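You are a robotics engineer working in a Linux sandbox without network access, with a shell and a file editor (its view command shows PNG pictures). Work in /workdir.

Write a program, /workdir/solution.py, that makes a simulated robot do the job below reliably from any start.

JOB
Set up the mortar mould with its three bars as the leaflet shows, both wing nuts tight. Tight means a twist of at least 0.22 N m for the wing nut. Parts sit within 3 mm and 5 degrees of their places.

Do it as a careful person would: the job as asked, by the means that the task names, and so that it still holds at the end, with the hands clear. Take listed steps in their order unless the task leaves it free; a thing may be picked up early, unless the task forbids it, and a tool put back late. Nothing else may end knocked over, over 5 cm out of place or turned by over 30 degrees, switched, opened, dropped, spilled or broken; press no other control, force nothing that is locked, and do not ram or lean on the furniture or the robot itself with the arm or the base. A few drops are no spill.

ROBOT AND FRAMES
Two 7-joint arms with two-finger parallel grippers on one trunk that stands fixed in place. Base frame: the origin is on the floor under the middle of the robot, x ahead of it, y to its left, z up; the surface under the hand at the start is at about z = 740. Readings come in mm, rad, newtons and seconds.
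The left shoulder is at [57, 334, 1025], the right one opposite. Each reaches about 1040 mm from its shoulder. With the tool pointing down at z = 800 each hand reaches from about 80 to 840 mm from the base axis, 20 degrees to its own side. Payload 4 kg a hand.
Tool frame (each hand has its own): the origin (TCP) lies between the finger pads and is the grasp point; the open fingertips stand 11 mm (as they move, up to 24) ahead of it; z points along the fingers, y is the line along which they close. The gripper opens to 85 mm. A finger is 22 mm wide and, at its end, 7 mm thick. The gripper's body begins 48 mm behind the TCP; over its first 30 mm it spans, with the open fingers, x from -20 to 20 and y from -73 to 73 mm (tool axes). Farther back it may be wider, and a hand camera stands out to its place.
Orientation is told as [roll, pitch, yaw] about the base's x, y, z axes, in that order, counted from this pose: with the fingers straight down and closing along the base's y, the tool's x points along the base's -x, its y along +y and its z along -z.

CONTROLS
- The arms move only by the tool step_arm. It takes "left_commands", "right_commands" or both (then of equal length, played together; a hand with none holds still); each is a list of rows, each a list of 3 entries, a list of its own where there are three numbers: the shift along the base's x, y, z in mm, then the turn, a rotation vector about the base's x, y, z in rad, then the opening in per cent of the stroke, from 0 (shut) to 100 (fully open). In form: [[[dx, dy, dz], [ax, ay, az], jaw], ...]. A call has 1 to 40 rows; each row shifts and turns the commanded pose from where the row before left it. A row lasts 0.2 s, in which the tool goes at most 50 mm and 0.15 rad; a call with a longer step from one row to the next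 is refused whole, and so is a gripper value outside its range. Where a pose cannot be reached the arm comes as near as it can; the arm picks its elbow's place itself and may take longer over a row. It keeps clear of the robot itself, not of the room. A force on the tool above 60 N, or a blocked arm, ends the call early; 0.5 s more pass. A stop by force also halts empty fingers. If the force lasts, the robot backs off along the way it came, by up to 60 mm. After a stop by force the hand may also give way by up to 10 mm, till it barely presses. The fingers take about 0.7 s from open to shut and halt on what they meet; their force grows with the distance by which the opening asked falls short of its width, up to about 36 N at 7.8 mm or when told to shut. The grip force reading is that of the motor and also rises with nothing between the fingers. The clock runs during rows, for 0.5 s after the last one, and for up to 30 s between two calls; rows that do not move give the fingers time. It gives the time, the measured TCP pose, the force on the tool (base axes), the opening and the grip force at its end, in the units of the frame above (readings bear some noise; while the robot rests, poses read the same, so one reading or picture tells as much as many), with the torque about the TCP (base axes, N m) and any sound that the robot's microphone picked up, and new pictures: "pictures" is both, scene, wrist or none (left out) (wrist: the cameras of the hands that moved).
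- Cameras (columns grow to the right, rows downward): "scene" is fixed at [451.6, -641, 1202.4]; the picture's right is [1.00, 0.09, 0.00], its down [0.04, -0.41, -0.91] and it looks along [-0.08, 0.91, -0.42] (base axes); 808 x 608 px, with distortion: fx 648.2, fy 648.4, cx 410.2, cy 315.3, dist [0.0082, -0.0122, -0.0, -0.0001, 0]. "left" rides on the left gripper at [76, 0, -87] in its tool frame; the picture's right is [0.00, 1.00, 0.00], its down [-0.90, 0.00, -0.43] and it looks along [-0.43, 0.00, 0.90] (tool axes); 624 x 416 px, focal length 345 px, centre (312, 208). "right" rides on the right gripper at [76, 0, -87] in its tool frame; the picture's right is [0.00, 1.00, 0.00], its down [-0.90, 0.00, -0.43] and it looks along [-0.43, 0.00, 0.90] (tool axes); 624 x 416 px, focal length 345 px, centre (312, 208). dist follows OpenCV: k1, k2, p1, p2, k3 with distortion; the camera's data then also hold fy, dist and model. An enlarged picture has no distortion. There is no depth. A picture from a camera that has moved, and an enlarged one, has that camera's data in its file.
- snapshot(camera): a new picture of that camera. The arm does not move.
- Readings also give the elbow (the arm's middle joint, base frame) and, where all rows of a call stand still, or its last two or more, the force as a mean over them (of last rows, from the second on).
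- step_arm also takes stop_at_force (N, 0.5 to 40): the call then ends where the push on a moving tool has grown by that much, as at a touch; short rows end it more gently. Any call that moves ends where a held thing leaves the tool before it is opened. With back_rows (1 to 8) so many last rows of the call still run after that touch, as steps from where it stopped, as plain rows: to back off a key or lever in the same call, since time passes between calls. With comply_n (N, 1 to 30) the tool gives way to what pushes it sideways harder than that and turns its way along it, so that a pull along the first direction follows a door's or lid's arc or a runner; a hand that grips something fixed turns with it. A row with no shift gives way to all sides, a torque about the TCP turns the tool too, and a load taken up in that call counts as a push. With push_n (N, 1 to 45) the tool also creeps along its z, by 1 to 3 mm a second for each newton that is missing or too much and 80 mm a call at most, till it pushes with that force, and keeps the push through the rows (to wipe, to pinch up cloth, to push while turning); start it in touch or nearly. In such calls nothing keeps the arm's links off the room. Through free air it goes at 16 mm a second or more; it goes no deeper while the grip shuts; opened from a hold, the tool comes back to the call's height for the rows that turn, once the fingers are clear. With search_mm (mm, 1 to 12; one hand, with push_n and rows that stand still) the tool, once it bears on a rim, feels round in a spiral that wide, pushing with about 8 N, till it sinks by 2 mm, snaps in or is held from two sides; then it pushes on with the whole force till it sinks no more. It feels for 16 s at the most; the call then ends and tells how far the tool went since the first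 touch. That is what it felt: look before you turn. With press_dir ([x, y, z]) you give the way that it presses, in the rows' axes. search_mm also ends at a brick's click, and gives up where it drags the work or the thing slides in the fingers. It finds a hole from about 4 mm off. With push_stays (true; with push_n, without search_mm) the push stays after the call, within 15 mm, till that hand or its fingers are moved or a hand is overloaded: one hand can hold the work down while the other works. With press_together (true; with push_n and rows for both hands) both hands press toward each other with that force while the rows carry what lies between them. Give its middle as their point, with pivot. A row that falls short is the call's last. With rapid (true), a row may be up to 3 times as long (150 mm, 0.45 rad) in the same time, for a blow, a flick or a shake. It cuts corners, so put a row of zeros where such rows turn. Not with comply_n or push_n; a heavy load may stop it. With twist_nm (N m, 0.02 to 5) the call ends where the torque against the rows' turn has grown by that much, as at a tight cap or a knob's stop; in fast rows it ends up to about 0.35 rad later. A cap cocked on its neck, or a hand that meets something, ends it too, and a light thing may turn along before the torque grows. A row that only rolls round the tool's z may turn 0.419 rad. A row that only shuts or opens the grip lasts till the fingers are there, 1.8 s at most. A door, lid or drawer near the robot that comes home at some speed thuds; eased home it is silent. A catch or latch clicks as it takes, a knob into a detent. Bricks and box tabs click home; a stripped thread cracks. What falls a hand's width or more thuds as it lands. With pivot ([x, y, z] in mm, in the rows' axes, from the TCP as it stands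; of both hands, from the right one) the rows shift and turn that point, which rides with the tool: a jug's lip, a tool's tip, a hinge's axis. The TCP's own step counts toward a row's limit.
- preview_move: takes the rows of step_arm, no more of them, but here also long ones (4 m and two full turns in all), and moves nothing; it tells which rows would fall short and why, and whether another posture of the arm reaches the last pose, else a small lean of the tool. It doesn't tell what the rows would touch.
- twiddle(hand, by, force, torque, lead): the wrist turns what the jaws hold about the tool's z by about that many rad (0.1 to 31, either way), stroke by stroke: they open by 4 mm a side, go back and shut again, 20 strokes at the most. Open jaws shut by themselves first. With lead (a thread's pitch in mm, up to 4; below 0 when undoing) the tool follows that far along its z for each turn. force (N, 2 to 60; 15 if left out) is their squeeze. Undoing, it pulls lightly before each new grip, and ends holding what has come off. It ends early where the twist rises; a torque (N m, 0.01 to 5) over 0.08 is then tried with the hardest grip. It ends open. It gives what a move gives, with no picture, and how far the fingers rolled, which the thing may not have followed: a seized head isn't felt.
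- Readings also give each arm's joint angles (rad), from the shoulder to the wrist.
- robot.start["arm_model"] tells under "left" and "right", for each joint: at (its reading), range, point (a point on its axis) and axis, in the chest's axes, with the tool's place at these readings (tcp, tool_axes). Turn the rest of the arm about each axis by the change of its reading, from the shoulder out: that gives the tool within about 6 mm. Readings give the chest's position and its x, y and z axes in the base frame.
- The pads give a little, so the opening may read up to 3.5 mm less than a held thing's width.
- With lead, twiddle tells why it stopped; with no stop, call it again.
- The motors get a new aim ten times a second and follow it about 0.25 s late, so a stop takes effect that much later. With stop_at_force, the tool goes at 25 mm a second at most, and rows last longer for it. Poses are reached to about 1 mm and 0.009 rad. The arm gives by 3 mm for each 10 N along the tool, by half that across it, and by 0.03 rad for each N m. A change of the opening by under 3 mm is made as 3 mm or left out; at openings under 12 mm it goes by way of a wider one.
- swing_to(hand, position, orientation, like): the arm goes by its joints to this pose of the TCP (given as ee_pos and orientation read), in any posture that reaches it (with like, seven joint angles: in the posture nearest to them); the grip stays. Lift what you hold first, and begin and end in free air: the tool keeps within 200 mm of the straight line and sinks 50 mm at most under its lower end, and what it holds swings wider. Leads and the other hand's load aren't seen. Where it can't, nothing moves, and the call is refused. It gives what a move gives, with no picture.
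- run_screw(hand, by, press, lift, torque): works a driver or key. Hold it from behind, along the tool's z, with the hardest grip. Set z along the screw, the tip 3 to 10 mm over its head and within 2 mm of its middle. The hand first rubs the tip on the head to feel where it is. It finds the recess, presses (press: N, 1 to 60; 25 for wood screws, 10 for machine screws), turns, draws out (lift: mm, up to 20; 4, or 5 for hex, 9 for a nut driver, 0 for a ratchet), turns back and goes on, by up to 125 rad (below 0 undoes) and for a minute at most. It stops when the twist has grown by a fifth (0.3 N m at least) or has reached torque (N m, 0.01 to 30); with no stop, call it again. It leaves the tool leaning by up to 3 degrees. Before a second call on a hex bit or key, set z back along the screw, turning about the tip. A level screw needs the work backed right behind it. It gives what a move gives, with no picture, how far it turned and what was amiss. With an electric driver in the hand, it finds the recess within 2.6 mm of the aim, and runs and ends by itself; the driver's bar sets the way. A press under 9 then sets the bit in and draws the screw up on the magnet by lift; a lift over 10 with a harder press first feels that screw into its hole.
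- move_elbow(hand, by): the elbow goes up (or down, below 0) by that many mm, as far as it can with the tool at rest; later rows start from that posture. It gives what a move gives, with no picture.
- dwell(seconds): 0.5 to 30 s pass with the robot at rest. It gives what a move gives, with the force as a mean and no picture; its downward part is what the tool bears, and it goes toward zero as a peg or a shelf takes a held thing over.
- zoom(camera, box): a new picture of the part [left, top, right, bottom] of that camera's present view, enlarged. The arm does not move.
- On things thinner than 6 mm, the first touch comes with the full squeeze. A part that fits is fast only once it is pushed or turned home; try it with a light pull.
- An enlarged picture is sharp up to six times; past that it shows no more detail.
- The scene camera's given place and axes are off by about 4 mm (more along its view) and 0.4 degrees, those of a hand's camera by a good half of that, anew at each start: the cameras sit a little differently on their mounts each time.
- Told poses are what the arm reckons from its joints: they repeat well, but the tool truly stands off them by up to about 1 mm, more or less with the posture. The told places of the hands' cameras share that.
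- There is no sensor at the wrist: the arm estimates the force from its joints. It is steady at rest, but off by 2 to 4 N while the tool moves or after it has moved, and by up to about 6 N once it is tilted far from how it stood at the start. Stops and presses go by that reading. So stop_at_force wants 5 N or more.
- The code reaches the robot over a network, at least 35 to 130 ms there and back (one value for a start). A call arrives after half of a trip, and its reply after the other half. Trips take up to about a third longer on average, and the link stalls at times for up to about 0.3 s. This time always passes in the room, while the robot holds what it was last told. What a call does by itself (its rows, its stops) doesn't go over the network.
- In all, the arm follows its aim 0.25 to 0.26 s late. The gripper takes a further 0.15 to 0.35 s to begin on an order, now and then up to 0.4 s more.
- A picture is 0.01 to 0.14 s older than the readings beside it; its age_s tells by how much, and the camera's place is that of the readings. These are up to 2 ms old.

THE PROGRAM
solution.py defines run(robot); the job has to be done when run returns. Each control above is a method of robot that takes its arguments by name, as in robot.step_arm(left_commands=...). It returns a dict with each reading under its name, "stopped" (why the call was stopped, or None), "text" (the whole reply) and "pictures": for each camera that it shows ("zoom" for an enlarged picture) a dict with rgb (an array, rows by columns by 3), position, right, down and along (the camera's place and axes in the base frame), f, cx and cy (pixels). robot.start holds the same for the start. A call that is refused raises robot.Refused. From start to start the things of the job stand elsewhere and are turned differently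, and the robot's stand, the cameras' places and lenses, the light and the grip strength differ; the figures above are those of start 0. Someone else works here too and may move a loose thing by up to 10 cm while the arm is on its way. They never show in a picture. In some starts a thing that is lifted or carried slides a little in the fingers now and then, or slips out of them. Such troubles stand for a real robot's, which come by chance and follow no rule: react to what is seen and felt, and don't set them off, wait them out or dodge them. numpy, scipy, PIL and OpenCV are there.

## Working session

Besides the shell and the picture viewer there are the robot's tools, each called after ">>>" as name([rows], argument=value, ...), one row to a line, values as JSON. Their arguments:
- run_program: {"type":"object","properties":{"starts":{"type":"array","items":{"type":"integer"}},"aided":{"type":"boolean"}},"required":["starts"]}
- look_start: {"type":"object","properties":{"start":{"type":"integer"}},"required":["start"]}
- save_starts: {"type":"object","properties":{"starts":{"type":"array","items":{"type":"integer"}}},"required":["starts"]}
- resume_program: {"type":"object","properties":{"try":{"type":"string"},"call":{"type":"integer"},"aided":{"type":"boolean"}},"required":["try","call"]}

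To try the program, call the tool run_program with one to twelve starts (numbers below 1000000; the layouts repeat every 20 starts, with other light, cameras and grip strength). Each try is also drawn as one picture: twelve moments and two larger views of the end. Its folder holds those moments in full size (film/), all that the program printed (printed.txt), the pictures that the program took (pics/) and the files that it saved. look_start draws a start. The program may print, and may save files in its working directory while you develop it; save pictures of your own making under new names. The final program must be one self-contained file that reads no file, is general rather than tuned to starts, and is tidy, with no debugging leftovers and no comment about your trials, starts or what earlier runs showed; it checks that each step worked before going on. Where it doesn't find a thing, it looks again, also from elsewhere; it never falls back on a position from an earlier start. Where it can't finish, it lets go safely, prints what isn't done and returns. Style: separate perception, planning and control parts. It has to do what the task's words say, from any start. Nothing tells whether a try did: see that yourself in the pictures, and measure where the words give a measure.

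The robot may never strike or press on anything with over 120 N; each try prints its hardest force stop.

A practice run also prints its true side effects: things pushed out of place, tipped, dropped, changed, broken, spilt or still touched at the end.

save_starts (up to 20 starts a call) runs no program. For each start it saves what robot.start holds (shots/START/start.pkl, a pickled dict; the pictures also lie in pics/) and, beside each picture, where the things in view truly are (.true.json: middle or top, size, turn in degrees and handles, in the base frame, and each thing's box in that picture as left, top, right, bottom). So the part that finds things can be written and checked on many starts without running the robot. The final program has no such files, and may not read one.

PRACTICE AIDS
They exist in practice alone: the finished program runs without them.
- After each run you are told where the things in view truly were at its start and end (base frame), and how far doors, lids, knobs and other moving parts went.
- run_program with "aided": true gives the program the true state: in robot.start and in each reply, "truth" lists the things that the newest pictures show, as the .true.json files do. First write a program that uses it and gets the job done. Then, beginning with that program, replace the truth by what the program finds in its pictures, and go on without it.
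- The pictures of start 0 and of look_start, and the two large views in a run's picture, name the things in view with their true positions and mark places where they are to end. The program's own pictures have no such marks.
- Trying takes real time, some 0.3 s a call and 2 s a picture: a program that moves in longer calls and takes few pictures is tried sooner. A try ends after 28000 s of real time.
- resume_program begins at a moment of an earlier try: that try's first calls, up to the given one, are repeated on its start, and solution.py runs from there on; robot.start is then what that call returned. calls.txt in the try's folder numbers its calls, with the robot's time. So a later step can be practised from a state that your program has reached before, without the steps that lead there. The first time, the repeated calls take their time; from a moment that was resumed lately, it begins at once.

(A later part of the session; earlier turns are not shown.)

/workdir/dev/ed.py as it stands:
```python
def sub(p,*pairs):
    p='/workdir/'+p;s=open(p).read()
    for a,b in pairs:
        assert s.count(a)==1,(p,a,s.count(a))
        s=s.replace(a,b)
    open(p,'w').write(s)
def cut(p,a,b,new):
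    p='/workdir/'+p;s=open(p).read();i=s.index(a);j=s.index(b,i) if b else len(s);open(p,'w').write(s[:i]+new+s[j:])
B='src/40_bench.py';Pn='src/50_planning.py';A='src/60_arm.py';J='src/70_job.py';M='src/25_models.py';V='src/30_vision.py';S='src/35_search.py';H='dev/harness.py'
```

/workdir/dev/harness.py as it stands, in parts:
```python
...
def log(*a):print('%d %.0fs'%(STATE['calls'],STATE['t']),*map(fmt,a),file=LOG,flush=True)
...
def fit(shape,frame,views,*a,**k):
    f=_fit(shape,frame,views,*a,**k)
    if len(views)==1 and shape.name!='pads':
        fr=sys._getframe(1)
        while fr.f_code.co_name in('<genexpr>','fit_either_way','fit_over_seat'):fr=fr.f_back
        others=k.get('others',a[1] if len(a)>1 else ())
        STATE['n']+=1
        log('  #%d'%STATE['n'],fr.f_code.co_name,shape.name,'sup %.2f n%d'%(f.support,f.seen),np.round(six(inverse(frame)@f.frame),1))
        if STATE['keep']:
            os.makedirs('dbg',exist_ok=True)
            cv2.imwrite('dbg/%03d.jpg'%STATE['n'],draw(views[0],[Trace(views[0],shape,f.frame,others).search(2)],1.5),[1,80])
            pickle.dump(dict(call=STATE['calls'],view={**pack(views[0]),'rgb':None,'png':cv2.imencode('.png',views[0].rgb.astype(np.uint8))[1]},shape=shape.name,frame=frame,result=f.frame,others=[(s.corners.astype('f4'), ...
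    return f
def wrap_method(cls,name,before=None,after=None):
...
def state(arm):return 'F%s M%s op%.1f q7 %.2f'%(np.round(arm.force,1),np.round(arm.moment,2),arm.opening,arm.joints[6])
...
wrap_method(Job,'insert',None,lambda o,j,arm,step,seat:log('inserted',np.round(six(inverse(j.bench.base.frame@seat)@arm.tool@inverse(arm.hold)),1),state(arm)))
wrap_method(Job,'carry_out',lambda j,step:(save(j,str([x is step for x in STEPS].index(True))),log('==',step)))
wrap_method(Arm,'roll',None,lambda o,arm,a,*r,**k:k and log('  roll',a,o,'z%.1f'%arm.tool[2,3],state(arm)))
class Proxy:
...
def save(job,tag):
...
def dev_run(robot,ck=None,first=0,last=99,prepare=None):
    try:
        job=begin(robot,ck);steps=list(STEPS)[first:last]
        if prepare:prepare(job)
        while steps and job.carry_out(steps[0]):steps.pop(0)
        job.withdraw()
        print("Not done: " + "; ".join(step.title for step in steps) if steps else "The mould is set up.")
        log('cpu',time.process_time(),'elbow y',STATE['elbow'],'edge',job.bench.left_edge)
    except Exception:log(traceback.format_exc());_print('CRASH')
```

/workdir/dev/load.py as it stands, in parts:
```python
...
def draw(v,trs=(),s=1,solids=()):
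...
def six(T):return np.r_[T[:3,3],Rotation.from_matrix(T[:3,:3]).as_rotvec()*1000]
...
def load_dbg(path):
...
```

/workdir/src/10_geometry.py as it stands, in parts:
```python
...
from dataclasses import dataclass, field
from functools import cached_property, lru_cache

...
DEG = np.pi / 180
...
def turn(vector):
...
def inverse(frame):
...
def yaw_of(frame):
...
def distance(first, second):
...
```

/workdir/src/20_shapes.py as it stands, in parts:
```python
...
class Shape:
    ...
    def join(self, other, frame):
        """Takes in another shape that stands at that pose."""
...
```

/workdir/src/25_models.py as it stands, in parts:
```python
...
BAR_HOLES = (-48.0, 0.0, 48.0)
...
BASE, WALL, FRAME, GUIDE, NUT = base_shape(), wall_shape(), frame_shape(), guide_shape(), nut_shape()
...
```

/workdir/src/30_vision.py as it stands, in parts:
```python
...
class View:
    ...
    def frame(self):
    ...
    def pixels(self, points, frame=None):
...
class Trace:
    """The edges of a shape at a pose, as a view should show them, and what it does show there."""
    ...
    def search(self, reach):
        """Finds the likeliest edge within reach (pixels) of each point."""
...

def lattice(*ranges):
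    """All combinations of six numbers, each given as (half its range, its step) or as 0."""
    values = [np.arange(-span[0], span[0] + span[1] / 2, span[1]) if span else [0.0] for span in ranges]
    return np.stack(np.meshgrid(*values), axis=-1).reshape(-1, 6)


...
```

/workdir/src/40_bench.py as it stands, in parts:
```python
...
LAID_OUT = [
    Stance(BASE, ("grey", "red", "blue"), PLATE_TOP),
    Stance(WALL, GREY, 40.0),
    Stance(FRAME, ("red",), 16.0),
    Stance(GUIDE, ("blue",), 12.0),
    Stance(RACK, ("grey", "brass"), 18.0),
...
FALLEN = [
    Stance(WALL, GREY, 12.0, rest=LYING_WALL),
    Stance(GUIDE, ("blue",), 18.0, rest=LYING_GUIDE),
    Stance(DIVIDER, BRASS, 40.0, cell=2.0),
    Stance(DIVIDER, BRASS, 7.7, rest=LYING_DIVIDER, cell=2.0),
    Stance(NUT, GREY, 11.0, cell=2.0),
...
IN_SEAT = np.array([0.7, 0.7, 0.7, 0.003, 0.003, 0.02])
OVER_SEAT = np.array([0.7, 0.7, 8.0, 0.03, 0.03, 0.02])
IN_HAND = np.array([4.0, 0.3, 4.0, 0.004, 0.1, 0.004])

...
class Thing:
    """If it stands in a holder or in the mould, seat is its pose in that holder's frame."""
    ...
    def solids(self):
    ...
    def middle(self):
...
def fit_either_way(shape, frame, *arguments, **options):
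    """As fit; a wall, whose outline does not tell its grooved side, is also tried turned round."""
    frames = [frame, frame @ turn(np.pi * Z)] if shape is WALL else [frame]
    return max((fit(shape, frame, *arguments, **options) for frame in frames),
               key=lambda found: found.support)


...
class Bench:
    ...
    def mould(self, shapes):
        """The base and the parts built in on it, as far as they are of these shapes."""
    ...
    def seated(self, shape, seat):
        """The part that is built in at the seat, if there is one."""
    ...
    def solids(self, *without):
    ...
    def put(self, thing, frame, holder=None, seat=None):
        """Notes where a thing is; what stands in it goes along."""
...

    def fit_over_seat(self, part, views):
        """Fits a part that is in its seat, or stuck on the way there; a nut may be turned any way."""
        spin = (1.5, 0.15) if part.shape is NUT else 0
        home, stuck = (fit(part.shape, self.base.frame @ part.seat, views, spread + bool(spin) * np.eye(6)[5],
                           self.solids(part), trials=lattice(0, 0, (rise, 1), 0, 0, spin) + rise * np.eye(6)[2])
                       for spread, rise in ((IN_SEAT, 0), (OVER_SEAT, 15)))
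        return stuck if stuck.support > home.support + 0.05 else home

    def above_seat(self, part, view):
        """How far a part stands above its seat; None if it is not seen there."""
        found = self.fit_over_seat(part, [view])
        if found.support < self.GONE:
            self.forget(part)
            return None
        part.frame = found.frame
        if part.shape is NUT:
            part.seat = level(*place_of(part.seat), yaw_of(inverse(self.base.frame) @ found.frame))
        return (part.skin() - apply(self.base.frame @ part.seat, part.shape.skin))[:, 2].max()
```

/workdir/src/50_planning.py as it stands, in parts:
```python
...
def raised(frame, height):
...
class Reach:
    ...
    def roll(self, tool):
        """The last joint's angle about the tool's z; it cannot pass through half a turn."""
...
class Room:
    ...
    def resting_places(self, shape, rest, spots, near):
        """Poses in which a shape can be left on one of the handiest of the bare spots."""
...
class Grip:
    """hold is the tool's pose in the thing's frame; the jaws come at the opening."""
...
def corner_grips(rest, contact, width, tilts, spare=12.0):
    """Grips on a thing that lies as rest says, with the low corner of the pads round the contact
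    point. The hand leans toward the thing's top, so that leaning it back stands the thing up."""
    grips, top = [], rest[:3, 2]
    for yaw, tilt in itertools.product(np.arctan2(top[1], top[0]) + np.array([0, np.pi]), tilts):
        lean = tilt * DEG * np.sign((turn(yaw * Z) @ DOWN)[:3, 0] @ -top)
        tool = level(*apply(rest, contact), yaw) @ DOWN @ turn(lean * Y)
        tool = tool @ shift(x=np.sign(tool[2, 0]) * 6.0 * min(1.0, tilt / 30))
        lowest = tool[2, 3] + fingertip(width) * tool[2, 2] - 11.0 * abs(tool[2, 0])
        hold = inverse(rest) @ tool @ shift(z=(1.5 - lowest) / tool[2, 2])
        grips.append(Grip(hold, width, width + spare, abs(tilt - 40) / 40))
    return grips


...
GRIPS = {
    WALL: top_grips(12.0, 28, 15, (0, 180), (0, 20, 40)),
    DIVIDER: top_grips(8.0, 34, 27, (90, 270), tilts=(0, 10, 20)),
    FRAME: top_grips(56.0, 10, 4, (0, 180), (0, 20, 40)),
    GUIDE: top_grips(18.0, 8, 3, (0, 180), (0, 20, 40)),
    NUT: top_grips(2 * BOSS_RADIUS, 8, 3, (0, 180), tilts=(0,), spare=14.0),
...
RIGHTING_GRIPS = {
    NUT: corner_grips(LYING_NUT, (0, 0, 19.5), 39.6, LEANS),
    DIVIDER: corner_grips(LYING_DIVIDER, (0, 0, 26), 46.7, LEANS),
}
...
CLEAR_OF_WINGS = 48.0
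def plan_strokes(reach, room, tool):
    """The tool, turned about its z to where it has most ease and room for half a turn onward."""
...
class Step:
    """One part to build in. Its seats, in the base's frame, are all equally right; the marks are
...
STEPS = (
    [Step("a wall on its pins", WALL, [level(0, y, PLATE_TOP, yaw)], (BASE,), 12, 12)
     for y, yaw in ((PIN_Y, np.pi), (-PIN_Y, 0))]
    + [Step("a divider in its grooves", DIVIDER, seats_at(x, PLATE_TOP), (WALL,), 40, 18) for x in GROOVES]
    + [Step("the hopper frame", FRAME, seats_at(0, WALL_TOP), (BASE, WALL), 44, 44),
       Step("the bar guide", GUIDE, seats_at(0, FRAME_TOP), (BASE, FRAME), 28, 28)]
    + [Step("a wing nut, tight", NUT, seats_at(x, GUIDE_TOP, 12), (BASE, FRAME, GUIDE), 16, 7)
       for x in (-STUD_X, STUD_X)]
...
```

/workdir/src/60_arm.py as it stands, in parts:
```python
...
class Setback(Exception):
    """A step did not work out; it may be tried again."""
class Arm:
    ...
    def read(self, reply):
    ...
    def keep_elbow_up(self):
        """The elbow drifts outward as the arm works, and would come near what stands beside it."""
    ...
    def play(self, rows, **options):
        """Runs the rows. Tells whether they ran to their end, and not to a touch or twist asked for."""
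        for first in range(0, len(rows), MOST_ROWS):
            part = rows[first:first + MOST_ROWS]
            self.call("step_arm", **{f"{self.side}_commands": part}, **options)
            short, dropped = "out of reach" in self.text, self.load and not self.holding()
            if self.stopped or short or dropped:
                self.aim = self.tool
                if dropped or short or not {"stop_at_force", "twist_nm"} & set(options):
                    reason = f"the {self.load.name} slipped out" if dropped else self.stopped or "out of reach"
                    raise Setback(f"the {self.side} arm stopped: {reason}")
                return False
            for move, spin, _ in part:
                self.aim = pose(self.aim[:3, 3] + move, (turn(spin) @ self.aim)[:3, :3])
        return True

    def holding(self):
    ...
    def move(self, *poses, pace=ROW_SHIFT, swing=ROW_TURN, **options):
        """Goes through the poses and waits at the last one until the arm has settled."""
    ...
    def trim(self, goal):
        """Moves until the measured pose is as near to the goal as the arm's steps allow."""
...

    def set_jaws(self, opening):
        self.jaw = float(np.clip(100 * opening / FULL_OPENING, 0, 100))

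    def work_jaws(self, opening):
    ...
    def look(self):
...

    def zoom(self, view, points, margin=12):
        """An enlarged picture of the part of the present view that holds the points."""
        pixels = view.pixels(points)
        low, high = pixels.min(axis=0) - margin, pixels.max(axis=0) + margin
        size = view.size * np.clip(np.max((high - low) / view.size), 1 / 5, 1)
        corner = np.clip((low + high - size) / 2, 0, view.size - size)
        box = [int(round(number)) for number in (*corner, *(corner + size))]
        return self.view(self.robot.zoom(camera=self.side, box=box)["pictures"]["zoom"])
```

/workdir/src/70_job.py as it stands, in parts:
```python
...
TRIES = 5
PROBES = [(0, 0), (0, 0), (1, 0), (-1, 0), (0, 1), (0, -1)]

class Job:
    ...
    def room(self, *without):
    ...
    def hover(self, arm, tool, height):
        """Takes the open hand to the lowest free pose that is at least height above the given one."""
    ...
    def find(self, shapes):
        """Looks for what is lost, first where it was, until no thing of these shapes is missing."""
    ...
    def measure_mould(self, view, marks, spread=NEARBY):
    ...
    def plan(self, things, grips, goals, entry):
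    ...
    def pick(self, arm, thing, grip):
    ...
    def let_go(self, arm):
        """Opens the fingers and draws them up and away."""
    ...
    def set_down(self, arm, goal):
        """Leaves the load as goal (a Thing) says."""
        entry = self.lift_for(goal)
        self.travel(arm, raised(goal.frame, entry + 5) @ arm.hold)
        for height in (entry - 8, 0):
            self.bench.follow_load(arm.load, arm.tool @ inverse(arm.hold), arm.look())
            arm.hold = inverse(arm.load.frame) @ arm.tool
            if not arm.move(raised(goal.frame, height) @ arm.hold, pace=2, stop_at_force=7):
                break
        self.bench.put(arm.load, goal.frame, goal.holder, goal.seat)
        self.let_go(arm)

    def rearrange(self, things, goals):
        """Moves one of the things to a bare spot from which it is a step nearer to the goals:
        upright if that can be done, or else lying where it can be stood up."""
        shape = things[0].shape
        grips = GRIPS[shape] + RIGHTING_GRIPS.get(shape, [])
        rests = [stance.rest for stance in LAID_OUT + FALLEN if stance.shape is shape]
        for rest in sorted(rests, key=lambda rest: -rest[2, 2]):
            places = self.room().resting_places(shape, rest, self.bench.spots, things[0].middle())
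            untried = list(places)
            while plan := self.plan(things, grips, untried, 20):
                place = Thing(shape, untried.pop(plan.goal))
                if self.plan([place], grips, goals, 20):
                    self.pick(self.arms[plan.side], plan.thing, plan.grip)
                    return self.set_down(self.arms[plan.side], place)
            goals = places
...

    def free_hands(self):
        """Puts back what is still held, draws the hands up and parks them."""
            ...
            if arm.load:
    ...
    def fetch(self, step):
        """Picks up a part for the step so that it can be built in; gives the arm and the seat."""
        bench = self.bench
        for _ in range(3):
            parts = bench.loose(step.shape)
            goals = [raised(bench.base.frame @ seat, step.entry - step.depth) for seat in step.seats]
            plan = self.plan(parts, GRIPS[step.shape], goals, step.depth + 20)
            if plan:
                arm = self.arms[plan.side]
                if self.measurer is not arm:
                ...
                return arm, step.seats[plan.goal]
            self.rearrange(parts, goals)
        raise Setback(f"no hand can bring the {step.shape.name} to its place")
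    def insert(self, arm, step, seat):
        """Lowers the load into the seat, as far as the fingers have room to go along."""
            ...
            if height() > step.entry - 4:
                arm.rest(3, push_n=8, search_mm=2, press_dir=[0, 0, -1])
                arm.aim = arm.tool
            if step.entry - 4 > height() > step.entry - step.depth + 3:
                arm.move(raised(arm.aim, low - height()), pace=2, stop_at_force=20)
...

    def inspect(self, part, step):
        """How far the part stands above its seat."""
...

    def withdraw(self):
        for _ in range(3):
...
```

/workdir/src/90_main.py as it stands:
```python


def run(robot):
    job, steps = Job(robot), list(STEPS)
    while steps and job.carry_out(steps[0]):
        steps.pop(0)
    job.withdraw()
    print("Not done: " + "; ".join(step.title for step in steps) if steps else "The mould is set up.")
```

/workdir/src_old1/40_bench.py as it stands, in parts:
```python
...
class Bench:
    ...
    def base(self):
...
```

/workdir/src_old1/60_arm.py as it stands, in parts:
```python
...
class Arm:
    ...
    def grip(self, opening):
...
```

View /tmp/a.png

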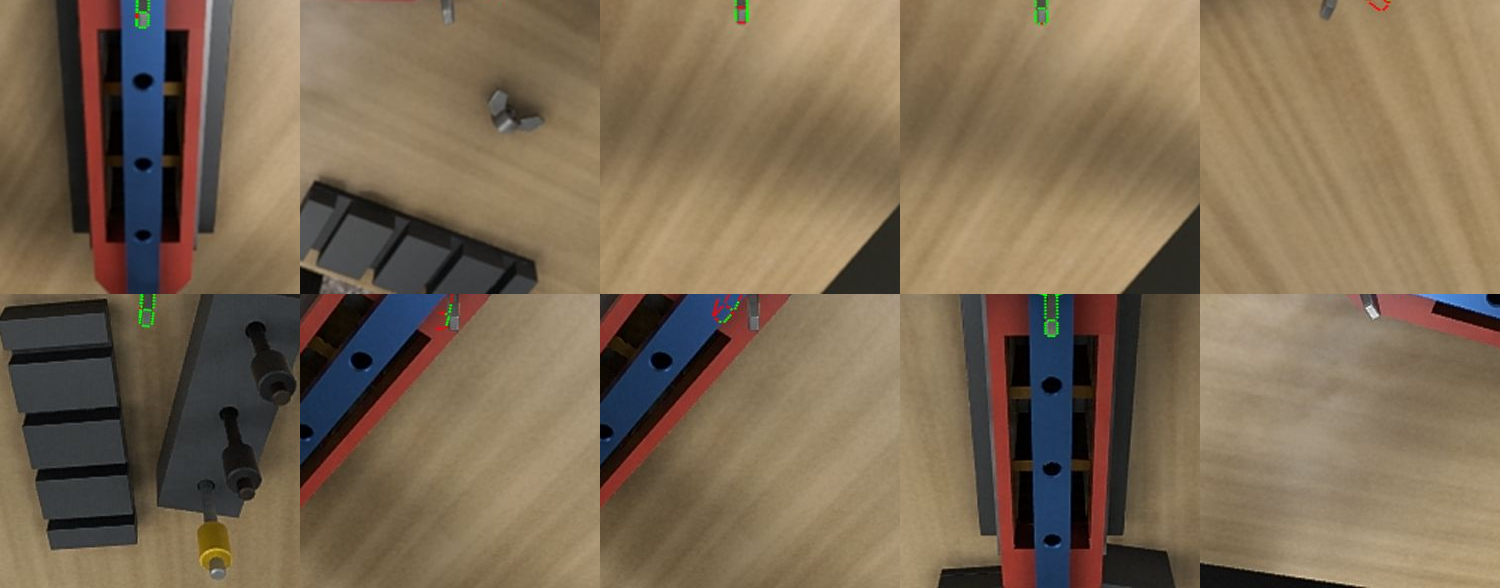

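```bash
cd /workdir; cat > /tmp/t1.py <<'E'
exec(open('/workdir/dev/load.py').read())
ims=[]
for run,ns in(('022_start4',(110,112,154,156)),('022_start5',(125,128,145,148))):
    for n in ns:
        d=load_dbg(f'/workdir/runs/{run}/dbg/%03d.pkl'%n);sh=NUT;t=time.time()
        fs=[fit(sh,d['frame']@turn(yaw*DEG*Z),[d['view']],np.array([.5,.5,8,.01,.01,.3]),d['others'],trials=lattice(0,0,(10,1),0,0,(.2,.1))+8*np.eye(6)[2]) for yaw in range(0,180,30)]
        f=max(fs,key=lambda f:f.support)
        print(run,n,np.round([x.support for x in fs],2),f.seen,np.round(six(inverse(d['frame'])@f.frame),1),np.round(f.doubt[:3],2),'%.1fs'%(time.time()-t))
        c=(d['view'].pixels(f.frame[:3,3]+10*Z)*3).astype(int)
        ims.append(draw(d['view'],[Trace(d['view'],sh,f.frame,d['others']).search(2)],3)[c[1]-170:c[1]+170,c[0]-170:c[0]+170])
cv2.imwrite('/tmp/a.png',np.vstack([np.hstack(ims[:4]),np.hstack(ims[4:])]))
E
python3 /tmp/t1.py | sed 's/  */ /g'
```

```text
022_start4 110 [0.82 0.62 0.44 0.43 0.46 0.63] 170 [ 0.2 0.4 6.4 -2.6 2.4 -26.7] [0.21 0.34 0.94] 0.1s
022_start4 112 [0.45 0.43 0.54 0.74 0.57 0.38] 148 [ -0.2 0.4 -0.1 -2.8 1.1 1777. ] [0.38 0.23 1.03] 0.1s
022_start4 154 [0.84 0.64 0.48 0.47 0.49 0.65] 173 [ 0.3 -0. 4.6 -1.6 2.8 0.3] [0.21 0.38 0.98] 0.1s
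022_start4 156 [0.42 0.42 0.48 0.52 0.76 0.45] 139 [ 0.4 0.3 -0. -2.6 1.3 1902. ] [0.23 0.38 1. ] 0.1s
022_start5 125 [0.85 0.65 0.53 0.52 0.54 0.66] 184 [ 0. -0.3 6.5 -0.1 2.2 -92.2] [0.13 0.38 0.95] 0.1s
022_start5 128 [0.55 0.78 0.79 0.51 0.51 0.51] 198 [ 0. 0.4 2.6 -0.8 1.7 765.2] [0.23 0.32 0.85] 0.1s
022_start5 145 [0.89 0.69 0.52 0.49 0.49 0.7 ] 173 [-0. 0. 7. 0.1 2.3 -1. ] [0.13 0.37 0.84] 0.1s
022_start5 148 [0.5 0.45 0.48 0.5 0.7 0.71] 139 [ -0.1 0.1 -1.6 -1.2 -3.7 2400.1] [0.43 0.19 0.96] 0.1s
```

View /tmp/a.png

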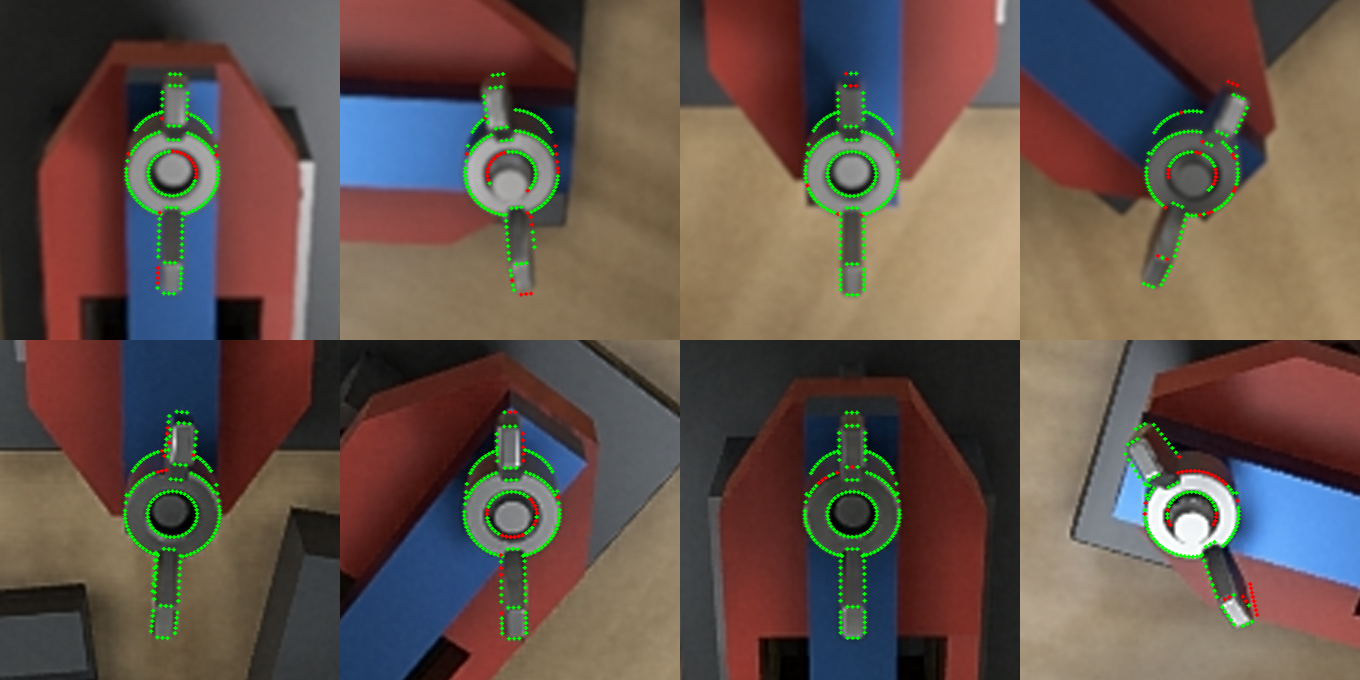

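```bash
cd /workdir; python3 - <<'E'
exec(open('dev/ed.py').read())
sub('src/10_geometry.py',("from functools import cached_property, lru_cache","from functools import cached_property, lru_cache, partial"))
cut(B,"    def fit_over_seat","    def above_seat",'''    def fit_over_seat(self, part, views):
        """Fits a part that is in its seat, or stuck on the way there; a nut may be turned any way."""
        def fitted(spread, rise, yaw=0):
            return fit(part.shape, self.base.frame @ part.seat @ turn(yaw * DEG * Z), views, spread,
                       self.solids(part), trials=lattice(0, 0, (rise, 1), 0, 0, (spread[5], 0.1)) + rise * np.eye(6)[2])

        if part.shape is NUT:
            return best_of(fitted(ON_STUD, 10, yaw) for yaw in range(0, 180, 30))
        home, stuck = fitted(IN_SEAT, 0), fitted(OVER_SEAT, 15)
        return stuck if stuck.support > home.support + 0.05 else home

''')
sub(B,("trials=lattice(0, 0, (rise, 1), 0, 0, (spread[5], 0.1)) + rise * np.eye(6)[2])","trials=lattice(0, 0, (rise, 1), 0, 0, 0) + rise * np.eye(6)[2])"),
 ("for yaw in range(0, 180, 30))\n        home","for yaw in range(0, 180, 12))\n        home"),
 ("IN_HAND =","ON_STUD = np.array([0.5, 0.5, 8.0, 0.01, 0.01, 0.3])\nIN_HAND ="),
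 ("""    return max((fit(shape, frame, *arguments, **options) for frame in frames),
               key=lambda found: found.support)
""","""    return best_of(fit(shape, frame, *arguments, **options) for frame in frames)
"""))
sub(V,("def lattice(",'''def best_of(fits):
    return max(fits, key=lambda found: found.support)


def lattice('''))
sub(A,('{"stop_at_force", "twist_nm"}','{"stop_at_force", "twist_nm", "search_mm"}'))
cut(A,"\n    def zoom",None,"")
sub(Pn,("grips.append(Grip(hold, width, width + spare, abs(tilt - 40) / 40))","grips.append(Grip(hold, width, width + spare, 0.8 + abs(tilt - 40) / 40))"),
 ('Step("a wing nut, tight"','Step("a wing nut on its stud"'))
cut(J,"    def rearrange","    def free_hands",'''    def next_move(self, things, ladder):
        """A transfer of one of the things to a place on the ladder's last rung from which the
        rungs before it can be reached in turn. A rung is grips, places and the height of entry."""
        grips, places, entry = ladder[-1]
        while plan := self.plan(things, grips, places, entry):
            if len(ladder) == 1 or self.next_move([Thing(plan.thing.shape, places[plan.goal])], ladder[:-1]):
                return plan
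            places.pop(plan.goal)
        return None

    def rearrange(self, things, last_rung):
        """Moves one of the things to a bare spot from which it is a step nearer to its seat."""
        shape, ladder = things[0].shape, [last_rung]
        rests = [stance.rest for stance in LAID_OUT + FALLEN if stance.shape is shape]
        for rest in sorted(rests, key=lambda rest: -rest[2, 2]):
            places = self.room().resting_places(shape, rest, self.bench.spots, things[0].middle())
            ladder.append((GRIPS[shape] + RIGHTING_GRIPS.get(shape, []), places, 20))
            if plan := self.next_move(things, ladder):
                self.pick(self.arms[plan.side], plan.thing, plan.grip)
                return self.set_down(self.arms[plan.side], Thing(shape, places[plan.goal]))
        raise Setback(f"the {shape.name} cannot be gripped where it lies")

''')
sub(J,("""            plan = self.plan(parts, GRIPS[step.shape], goals, step.depth + 20)
            if plan:
""","""            rung = GRIPS[step.shape], goals, step.depth + 20
            if plan := self.plan(parts, *rung):
"""),("self.rearrange(parts, goals)","self.rearrange(parts, rung)"),
("        for _ in range(3):\n            parts","        for _ in range(4):\n            parts"),
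("""            if not arm.move(raised(goal.frame, height) @ arm.hold, pace=2, stop_at_force=7):
                break
""","""            if not arm.move(raised(goal.frame, height) @ arm.hold, pace=2, stop_at_force=7):
                break
        if goal.holder and (arm.tool - goal.frame @ arm.hold)[2, 3] > 5:
            arm.feel_in(4)
"""),
("""                arm.rest(3, push_n=8, search_mm=2, press_dir=[0, 0, -1])
                arm.aim = arm.tool
""","""                arm.feel_in(2)
"""),
("PROBES =","RUN_DOWN, TIGHT = 9 * np.pi, 0.38\nPROBES ="))
sub(A,("    def set_jaws",'''    def feel_in(self, radius):
        """Feels for the hole round the spot where the load bears, and lowers it in."""
        self.rest(3, push_n=8, search_mm=radius, press_dir=[0, 0, -1])
        self.aim = self.tool

    def set_jaws'''))
cut(J,"    def inspect",'    def withdraw','''    def inspect(self, part, marks):
        """How far the part stands above its seat."""
        arm = self.measurer
        if distance(arm.aim, part.frame) > 200:
            self.hover(arm, max((part.frame @ grip.hold for grip in GRIPS[part.shape] if not grip.cost),
                                key=lambda tool: -abs(arm.reach.roll(tool))), 70)
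        view = arm.look()
        self.measure_mould(view, marks)
        height = self.bench.above_seat(part, view)
        if height is None:
            raise Setback(f"the {part.name} is not in its place")
        return height

    def build_in(self, step):
        bench = self.bench
        self.find((BASE, step.shape))
        part, placed = bench.seated(step.shape, step.seats[0]), False
        if part is None:
            arm, seat = self.fetch(step)
            part, placed = arm.load, True
            self.insert(arm, step, seat)
            bench.put(part, bench.base.frame @ seat, bench.base, seat)
            self.let_go(arm)
        height = self.inspect(part, step.marks)
        if height > (step.entry - step.depth + 3 if part.shape is NUT else 3):
            bench.put(part, part.frame)
            raise Setback(f"the {part.name} stands {height:.0f} mm above its seat")
        if part.shape is NUT and placed:
            self.screw(self.measurer, part, RUN_DOWN, np.pi)

    def screw(self, arm, nut, angle, piece):
        """Turns a nut on by its boss, a piece at a time, until it is tight or the angle is done.

        The twist is what the hand feels at the end of a piece, less what it feels once it is open.
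        """
        arm.grip = GRIPS[NUT][0]
        aligned = raised(self.bench.base.frame @ nut.seat, 1) @ arm.grip.hold
        start = plan_strokes(arm.reach, self.room(nut), aligned)
        stroke, turned, twist = (yaw_of(start) - yaw_of(aligned)) % np.pi, 0.0, 0.0
        self.hover(arm, start @ turn(stroke * Z), 40)
        arm.set_jaws(CLEAR_OF_WINGS)
        if not arm.move(start @ turn(stroke * Z), pace=5, stop_at_force=10):
            raise Setback("the hand met something on its way down to the wing nut")
        while turned < angle and twist < TIGHT:
            if stroke > np.pi - 0.2:
                arm.roll(-np.pi)
                arm.keep_elbow_up()
                stroke -= np.pi
                arm.trim(start @ turn(stroke * Z))
            arm.work_jaws(0)
            if not arm.holding():
                raise Setback("the fingers missed the wing nut")
            step = min(piece, np.pi - stroke, max(angle - turned, 0.2))
            arm.roll(step, piece / 12, **({"push_n": 5} if piece > 1 and turned < np.pi else {}))
            twist = arm.moment[2]
            arm.work_jaws(CLEAR_OF_WINGS)
            twist -= arm.moment[2]
            stroke, turned = stroke + step, turned + step
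            TWIST(arm, turned, twist)
        self.let_go(arm)
        return twist

    def tighten(self):
        """Both nuts are nearly down by now; one tightened alone would lever the far end up."""
        self.find((BASE, NUT))
        nuts = sorted(self.bench.mould((NUT,)), key=lambda nut: distance(nut.frame, self.measurer.aim))
        for nut in nuts:
            self.inspect(nut, (BASE, FRAME, GUIDE))
            if self.screw(self.measurer, nut, 2 * RUN_DOWN, np.pi / 4) < TIGHT:
                raise Setback("a wing nut does not come tight")
        for nut in nuts[::-1]:
            if self.inspect(nut, (BASE, FRAME, GUIDE)) > 3:
                raise Setback("a wing nut is stuck above the guide")

    # ---- the whole job

    def tasks(self):
        tasks = [(step.title, partial(self.build_in, step)) for step in STEPS]
        tasks.insert(-len(BAR_HOLES), ("both wing nuts tight", self.tighten))
        return tasks

    def carry_out(self, title, task):
        for attempt in range(TRIES):
            try:
                if attempt or not self.bench.things:
                    self.free_hands()
                task()
                return True
            except Setback as setback:
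                print(f"Setback with {title}: {setback}.")
        return False

''')
open('src/90_main.py','w').write('''

def run(robot):
    job = Job(robot)
    tasks = job.tasks()
    while tasks and job.carry_out(*tasks[0]):
        tasks.pop(0)
    job.withdraw()
    print("Not done: " + "; ".join(title for title, _ in tasks) if tasks else "The mould is set up.")
''')
sub(H,("wrap_method(Job,'carry_out',lambda j,step:(save(j,str([x is step for x in STEPS].index(True))),log('==',step)))\nwrap_method(Arm,'roll',None,lambda o,arm,a,*r,**k:k and log('  roll',a,o,'z%.1f'%arm.tool[2,3],state(arm)))",
"def TWIST(arm,turned,twist):log('  twist %.2f at %.1f half-turns'%(twist,turned/np.pi),'op%.1f'%arm.opening)"),
("""steps=list(STEPS)[first:last]
        if prepare:prepare(job)
        while steps and job.carry_out(steps[0]):steps.pop(0)
""","""steps=job.tasks()[first:last]
        if prepare:prepare(job)
        while steps:
            save(job,first);log('==',first,steps[0][0]);first+=1
            if not job.carry_out(*steps[0]):break
            steps.pop(0)
"""),("step.title for step in steps","t for t,_ in steps"),
("('<genexpr>','fit_either_way','fit_over_seat')","('<genexpr>','fit_either_way','fit_over_seat','best_of','fitted')"),
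("    if len(views)==1 and shape.name!='pads':","    if len(views)==1 and shape.name!='pads' and not(len(a) and a[0] is ON_STUD and f.support<.68):"))
E
cat > solution.py <<'E'
exec(open('/workdir/dev/harness.py').read())
def run(robot):dev_run(robot)
E
python3 -c "exec(open('/workdir/dev/load.py').read())"; sed -n 1,16p dev/t_offline.py | cut -c1-200
```

```text
exec(open('/workdir/dev/load.py').read())
for s,path in((0,'runs/011_start0/survey.pkl'),):
    D=pickle.load(open(path,'rb'));V=[unpack(d) for d in D]
    b=Bench();t=time.time();b.map_table(V);b.revise(V,WORK_AREA);print(time.time()-t,[t.name for t in b.lost],len(b.spots))
    for t in b.things:print(t.name,P(t.frame))
    start=pickle.load(open(f'shots/{s}/start.pkl','rb'))
    class R:start=start
    j=Job(R);j.bench=b
    for st in STEPS:
        t=time.time();goals=[raised(b.base.frame@x,st.entry-st.depth) for x in st.seats]
        p=j.plan(b.loose(st.shape),GRIPS[st.shape],goals,st.depth+20)
        if p is None:
            th=b.loose(st.shape)[0];G=j.room(th).resting_places(st.shape,pose(),b.spots,th.middle());q=j.plan([th],RIGHTING_GRIPS[st.shape],G,20);print('  right',q.side,q.cost,P(th.frame@q.grip.hold),
            th.frame=G[q.goal];p=j.plan([th],GRIPS[st.shape],goals,st.depth+20)
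        t1=time.time();r=route(j.reaches[p.side],raised(p.thing.frame@p.grip.hold,30),raised(goals[p.goal],st.depth+18)@p.grip.hold,0,j.room(p.thing),p.grip.width,p.thing.shape.solids_at(inverse(p.gri
        print(st.title,p.side,'%.2f'%p.cost,P(p.grip.hold),'%.1f %.1f'%(t1-t,time.time()-t1),len(r));b.put(p.thing,b.base.frame@st.seats[p.goal],b.base,st.seats[p.goal])
```

>>> run_program(starts=[4,7,8,9,10,11])

```text
start 4: the program ran to its end; ended at 1466 s after 705 calls; force stops 0; side effects: none; picture: runs/024_start4/film.png
truly, at the start (base frame, mm): mould base middle [577.0, 178.0, 788.0], turned -63.0 degrees; grooved wall middle [421.0, 542.0, 760.0], turned 64.0 degrees; grooved wall middle [503.0, 437.0, 760.0], turned -98.0 degrees; brass divider middle [381.0, 30.0, 766.0], turned -87.0 degrees; brass divider middle [383.0, -14.0, 766.0], turned -87.0 degrees; brass divider middle [384.0, -58.0, 766.0], turned -87.0 degrees; brass divider middle [386.0, -102.0, 766.0], turned -87.0 degrees; red hopper frame middle [644.0, 520.0, 748.0], turned -92.0 degrees; blue bar guide middle [437.0, 304.0, 746.0], turned -90.0 degrees; black collared bar middle [674.0, -63.0, 788.0], turned -98.0 degrees; yellow collared bar middle [666.0, -118.0, 788.0], turned -98.0 degrees; black collared bar middle [681.0, -9.0, 788.0], turned -98.0 degrees; wing nut middle [667.0, -228.0, 748.0], turned -25.0 degrees; wing nut middle [531.0, -26.0, 748.0], turned 81.0 degrees; divider holder middle [384.0, -36.0, 749.0], turned -87.0 degrees; bar holder middle [674.0, -63.0, 756.0], turned -98.0 degrees
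truly, at the end (base frame, mm): mould base middle [622.0, 192.0, 788.0], turned -88.0 degrees; grooved wall middle [648.0, 192.0, 772.0], turned 92.0 degrees; grooved wall middle [596.0, 191.0, 772.0], turned -88.0 degrees; brass divider middle [619.0, 263.0, 772.0], turned -88.0 degrees; brass divider middle [624.0, 120.0, 772.0], turned -88.0 degrees; brass divider middle [623.0, 167.0, 772.0], turned -88.0 degrees; brass divider middle [621.0, 215.0, 772.0], turned -88.0 degrees; red hopper frame middle [622.0, 191.0, 800.0], turned -88.0 degrees; blue bar guide middle [622.0, 192.0, 814.0], turned -88.0 degrees; black collared bar middle [620.0, 241.0, 804.0], turned -30.0 degrees; yellow collared bar middle [621.0, 192.0, 804.0], turned -176.0 degrees; black collared bar middle [624.0, 144.0, 804.0], turned -61.0 degrees; wing nut middle [626.0, 82.0, 830.0], turned 92.0 degrees; wing nut middle [617.0, 302.0, 830.0], turned 33.0 degrees
Setback with the bar guide: the bar guide stands 4 mm above its seat.
Setback with the bar guide: the bar guide stands 4 mm above its seat.
Setback with the bar guide: the bar guide stands 5 mm above its seat.
Setback with the bar guide: the bar guide stands 4 mm above its seat.
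Setback with both wing nuts tight: the mould is not where it was.
The mould is set up.

start 7: the program ran to its end; ended at 376 s after 162 calls; force stops 0; side effects: none; picture: runs/024_start7/film.png
truly, at the start (base frame, mm): mould base middle [453.0, 48.0, 788.0], turned 177.0 degrees; grooved wall middle [671.0, 489.0, 760.0], turned 172.0 degrees; grooved wall middle [512.0, 390.0, 760.0], turned -94.0 degrees; brass divider middle [382.0, -84.0, 766.0], turned -69.0 degrees; brass divider middle [397.0, -125.0, 766.0], turned -69.0 degrees; brass divider middle [413.0, -166.0, 766.0], turned -69.0 degrees; brass divider middle [429.0, -207.0, 766.0], turned -69.0 degrees; red hopper frame middle [616.0, 323.0, 748.0], turned -93.0 degrees; blue bar guide middle [440.0, 246.0, 746.0], turned 106.0 degrees; black collared bar middle [566.0, -121.0, 788.0], turned -76.0 degrees; yellow collared bar middle [579.0, -175.0, 788.0], turned -76.0 degrees; black collared bar middle [553.0, -68.0, 788.0], turned -76.0 degrees; wing nut middle [620.0, -240.0, 748.0], turned 73.0 degrees; wing nut middle [622.0, 6.0, 748.0], turned 26.0 degrees; divider holder middle [405.0, -145.0, 749.0], turned -69.0 degrees; bar holder middle [566.0, -121.0, 756.0], turned -76.0 degrees
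truly, at the end (base frame, mm): mould base middle [453.0, 48.0, 788.0], turned 177.0 degrees; grooved wall middle [452.0, 22.0, 772.0], turned -3.0 degrees; grooved wall middle [454.0, 73.0, 772.0], turned 177.0 degrees; brass divider middle [525.0, 44.0, 772.0], turned -3.0 degrees; brass divider middle [477.0, 47.0, 772.0], turned -3.0 degrees; brass divider middle [429.0, 49.0, 772.0], turned -2.0 degrees; brass divider middle [381.0, 50.0, 772.0], turned -3.0 degrees; red hopper frame middle [616.0, 323.0, 748.0], turned -93.0 degrees; blue bar guide middle [440.0, 246.0, 746.0], turned 106.0 degrees; black collared bar middle [566.0, -121.0, 788.0], turned -76.0 degrees; yellow collared bar middle [579.0, -175.0, 788.0], turned -76.0 degrees; black collared bar middle [553.0, -68.0, 788.0], turned -76.0 degrees; wing nut middle [620.0, -240.0, 748.0], turned 73.0 degrees; wing nut middle [622.0, 6.0, 748.0], turned 26.0 degrees; divider holder middle [405.0, -145.0, 749.0], turned -69.0 degrees
Setback with a divider in its grooves: the divider stands 4 mm above its seat.
Setback with a divider in its grooves: the divider cannot be gripped where it lies.
Setback with a divider in its grooves: the divider cannot be gripped where it lies.
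Setback with a divider in its grooves: the divider cannot be gripped where it lies.
Setback with a divider in its grooves: the divider cannot be gripped where it lies.
Not done: a divider in its grooves; the hopper frame; the bar guide; a wing nut on its stud; a wing nut on its stud; both wing nuts tight; the black bar in its hole; the yellow bar in its hole; the black bar in its hole

start 8: the program ran to its end; ended at 540 s after 260 calls; force stops 0; side effects: none; picture: runs/024_start8/film.png
truly, at the start (base frame, mm): mould base middle [623.0, 96.0, 788.0], turned -71.0 degrees; grooved wall middle [421.0, 417.0, 760.0], turned 95.0 degrees; grooved wall middle [468.0, 322.0, 760.0], turned -96.0 degrees; brass divider middle [427.0, -117.0, 766.0], turned -82.0 degrees; brass divider middle [434.0, -160.0, 766.0], turned -82.0 degrees; brass divider middle [440.0, -204.0, 766.0], turned -82.0 degrees; brass divider middle [446.0, -247.0, 766.0], turned -82.0 degrees; red hopper frame middle [731.0, 407.0, 748.0], turned -163.0 degrees; blue bar guide middle [438.0, 79.0, 746.0], turned -84.0 degrees; black collared bar middle [655.0, -186.0, 788.0], turned -92.0 degrees; yellow collared bar middle [652.0, -241.0, 788.0], turned -92.0 degrees; black collared bar middle [657.0, -131.0, 788.0], turned -92.0 degrees; wing nut middle [369.0, 113.0, 748.0], turned -133.0 degrees; wing nut middle [519.0, -137.0, 748.0], turned 7.0 degrees; divider holder middle [437.0, -182.0, 749.0], turned -82.0 degrees; bar holder middle [655.0, -186.0, 756.0], turned -92.0 degrees
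truly, at the end (base frame, mm): mould base middle [623.0, 96.0, 788.0], turned -71.0 degrees; grooved wall middle [648.0, 104.0, 772.0], turned 109.0 degrees; grooved wall middle [598.0, 88.0, 772.0], turned -71.0 degrees; brass divider middle [632.0, 73.0, 772.0], turned -72.0 degrees; brass divider middle [646.0, 28.0, 772.0], turned -72.0 degrees; brass divider middle [616.0, 119.0, 772.0], turned -72.0 degrees; brass divider middle [600.0, 164.0, 772.0], turned 108.0 degrees; red hopper frame middle [623.0, 96.0, 800.0], turned -71.0 degrees; blue bar guide middle [623.0, 97.0, 814.0], turned -72.0 degrees; yellow collared bar middle [652.0, -241.0, 788.0], turned -92.0 degrees; black collared bar middle [657.0, -131.0, 788.0], turned -92.0 degrees; wing nut middle [369.0, 113.0, 748.0], turned -133.0 degrees; wing nut middle [519.0, -137.0, 748.0], turned 7.0 degrees; steel thumb nut middle [665.0, -555.0, 747.0], turned -90.0 degrees; divider holder middle [437.0, -183.0, 749.0], turned -82.0 degrees; lifting eye middle [735.0, -560.0, 764.0], turned -90.0 degrees
Setback with the bar guide: the bar guide stands 5 mm above its seat.
Setback with the bar guide: the bar guide stands 5 mm above its seat.
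Setback with the bar guide: the bar guide stands 5 mm above its seat.
Setback with the bar guide: the bar guide stands 5 mm above its seat.
Setback with the bar guide: the bar guide stands 5 mm above its seat.
Not done: the bar guide; a wing nut on its stud; a wing nut on its stud; both wing nuts tight; the black bar in its hole; the yellow bar in its hole; the black bar in its hole

start 9: the program ran to its end; ended at 377 s after 170 calls; force stops 0; side effects: none; picture: runs/024_start9/film.png
truly, at the start (base frame, mm): mould base middle [454.0, 136.0, 788.0], turned -116.0 degrees; grooved wall middle [404.0, 391.0, 760.0], turned -97.0 degrees; grooved wall middle [475.0, 432.0, 760.0], turned -94.0 degrees; brass divider middle [326.0, -54.0, 766.0], turned -70.0 degrees; brass divider middle [341.0, -96.0, 766.0], turned -70.0 degrees; brass divider middle [356.0, -137.0, 766.0], turned -70.0 degrees; brass divider middle [371.0, -178.0, 766.0], turned -70.0 degrees; red hopper frame middle [641.0, 488.0, 748.0], turned -163.0 degrees; blue bar guide middle [304.0, 127.0, 746.0], turned -88.0 degrees; black collared bar middle [628.0, -65.0, 788.0], turned -83.0 degrees; yellow collared bar middle [635.0, -119.0, 788.0], turned -83.0 degrees; black collared bar middle [621.0, -10.0, 788.0], turned -83.0 degrees; wing nut middle [455.0, -83.0, 748.0], turned 65.0 degrees; wing nut middle [689.0, -194.0, 748.0], turned -40.0 degrees; divider holder middle [349.0, -116.0, 749.0], turned -70.0 degrees; bar holder middle [628.0, -65.0, 756.0], turned -83.0 degrees
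truly, at the end (base frame, mm): mould base middle [454.0, 136.0, 788.0], turned -116.0 degrees; grooved wall middle [477.0, 125.0, 772.0], turned 64.0 degrees; grooved wall middle [430.0, 147.0, 772.0], turned -116.0 degrees; brass divider middle [464.0, 158.0, 772.0], turned -115.0 degrees; brass divider middle [379.0, -7.0, 744.0], turned -177.0 degrees; brass divider middle [423.0, 71.0, 772.0], turned -116.0 degrees; brass divider middle [444.0, 114.0, 772.0], turned -116.0 degrees; red hopper frame middle [641.0, 488.0, 748.0], turned -163.0 degrees; blue bar guide middle [304.0, 127.0, 746.0], turned -88.0 degrees; black collared bar middle [628.0, -65.0, 788.0], turned -83.0 degrees; yellow collared bar middle [635.0, -119.0, 788.0], turned -83.0 degrees; black collared bar middle [621.0, -10.0, 788.0], turned -83.0 degrees; wing nut middle [689.0, -194.0, 748.0], turned -40.0 degrees
Setback with a divider in its grooves: the left arm stopped: the divider slipped out.
Setback with a divider in its grooves: the left arm stopped: the divider slipped out.
Setback with a divider in its grooves: the divider cannot be gripped where it lies.
Setback with a divider in its grooves: the divider cannot be gripped where it lies.
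Setback with a divider in its grooves: the divider cannot be gripped where it lies.
Setback with a divider in its grooves: the divider cannot be gripped where it lies.
Setback with a divider in its grooves: the divider cannot be gripped where it lies.
Not done: a divider in its grooves; the hopper frame; the bar guide; a wing nut on its stud; a wing nut on its stud; both wing nuts tight; the black bar in its hole; the yellow bar in its hole; the black bar in its hole

start 10: the program ran to its end; ended at 659 s after 300 calls; force stops 0; side effects: none; picture: runs/024_start10/film.png
truly, at the start (base frame, mm): mould base middle [495.0, 144.0, 788.0], turned 175.0 degrees; grooved wall middle [494.0, 256.0, 760.0], turned -6.0 degrees; grooved wall middle [452.0, 418.0, 760.0], turned 84.0 degrees; brass divider middle [496.0, -169.0, 766.0], turned -98.0 degrees; brass divider middle [491.0, -212.0, 766.0], turned -98.0 degrees; brass divider middle [485.0, -256.0, 766.0], turned -98.0 degrees; brass divider middle [479.0, -300.0, 766.0], turned -98.0 degrees; red hopper frame middle [586.0, 446.0, 748.0], turned -116.0 degrees; blue bar guide middle [323.0, 250.0, 746.0], turned 94.0 degrees; black collared bar middle [601.0, -82.0, 788.0], turned -70.0 degrees; yellow collared bar middle [620.0, -134.0, 788.0], turned -70.0 degrees; black collared bar middle [582.0, -30.0, 788.0], turned -70.0 degrees; wing nut middle [472.0, -93.0, 748.0], turned 86.0 degrees; wing nut middle [670.0, 149.0, 748.0], turned -114.0 degrees; divider holder middle [488.0, -234.0, 749.0], turned -98.0 degrees; bar holder middle [601.0, -82.0, 756.0], turned -70.0 degrees
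truly, at the end (base frame, mm): mould base middle [494.0, 144.0, 788.0], turned 175.0 degrees; grooved wall middle [493.0, 118.0, 772.0], turned -5.0 degrees; grooved wall middle [497.0, 170.0, 772.0], turned 175.0 degrees; brass divider middle [471.0, 146.0, 772.0], turned -5.0 degrees; brass divider middle [423.0, 150.0, 772.0], turned -5.0 degrees; brass divider middle [519.0, 142.0, 772.0], turned 175.0 degrees; red hopper frame middle [494.0, 144.0, 800.0], turned -5.0 degrees; blue bar guide middle [494.0, 144.0, 814.0], turned 175.0 degrees; black collared bar middle [601.0, -82.0, 788.0], turned -70.0 degrees; yellow collared bar middle [620.0, -134.0, 788.0], turned -70.0 degrees; black collared bar middle [582.0, -30.0, 788.0], turned -70.0 degrees; wing nut middle [604.0, 135.0, 832.0], turned 7.0 degrees; wing nut middle [670.0, 149.0, 748.0], turned -114.0 degrees; divider holder middle [488.0, -234.0, 749.0], turned -98.0 degrees
Setback with a wing nut on its stud: the wing nut cannot be gripped where it lies.
Setback with a wing nut on its stud: the wing nut cannot be gripped where it lies.
Setback with a wing nut on its stud: the wing nut cannot be gripped where it lies.
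Setback with a wing nut on its stud: the wing nut cannot be gripped where it lies.
Setback with a wing nut on its stud: the wing nut cannot be gripped where it lies.
Not done: a wing nut on its stud; both wing nuts tight; the black bar in its hole; the yellow bar in its hole; the black bar in its hole

start 11: the program ran to its end; ended at 1316 s after 595 calls; force stops 0; side effects: none; picture: runs/024_start11/film.png
truly, at the start (base frame, mm): mould base middle [464.0, 177.0, 788.0], turned -103.0 degrees; grooved wall middle [326.0, 570.0, 760.0], turned 53.0 degrees; grooved wall middle [419.0, 507.0, 760.0], turned -84.0 degrees; brass divider middle [379.0, -44.0, 766.0], turned -58.0 degrees; brass divider middle [402.0, -82.0, 766.0], turned -58.0 degrees; brass divider middle [426.0, -119.0, 766.0], turned -58.0 degrees; brass divider middle [449.0, -156.0, 766.0], turned -58.0 degrees; red hopper frame middle [499.0, 470.0, 748.0], turned 96.0 degrees; blue bar guide middle [293.0, 313.0, 746.0], turned 65.0 degrees; black collared bar middle [567.0, -79.0, 788.0], turned -102.0 degrees; yellow collared bar middle [555.0, -133.0, 788.0], turned -102.0 degrees; black collared bar middle [578.0, -25.0, 788.0], turned -102.0 degrees; wing nut middle [274.0, 6.0, 748.0], turned 125.0 degrees; wing nut middle [253.0, 84.0, 748.0], turned -4.0 degrees; divider holder middle [414.0, -100.0, 749.0], turned -58.0 degrees; bar holder middle [567.0, -79.0, 756.0], turned -102.0 degrees
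truly, at the end (base frame, mm): mould base middle [503.0, 161.0, 788.0], turned -126.0 degrees; grooved wall middle [524.0, 146.0, 772.0], turned 54.0 degrees; grooved wall middle [482.0, 176.0, 772.0], turned -125.0 degrees; brass divider middle [489.0, 141.0, 772.0], turned -125.0 degrees; brass divider middle [545.0, 219.0, 772.0], turned -126.0 degrees; brass divider middle [517.0, 180.0, 772.0], turned -126.0 degrees; brass divider middle [461.0, 102.0, 772.0], turned -125.0 degrees; red hopper frame middle [503.0, 161.0, 800.0], turned 54.0 degrees; blue bar guide middle [503.0, 161.0, 814.0], turned 54.0 degrees; black collared bar middle [531.0, 199.0, 804.0], turned -125.0 degrees; yellow collared bar middle [503.0, 160.0, 804.0], turned -126.0 degrees; black collared bar middle [475.0, 121.0, 804.0], turned -125.0 degrees; wing nut middle [567.0, 250.0, 830.0], turned -31.0 degrees; wing nut middle [439.0, 71.0, 830.0], turned 79.0 degrees
Setback with both wing nuts tight: the mould is not where it was.
Setback with both wing nuts tight: the left arm stopped: out of reach.
The mould is set up.
```

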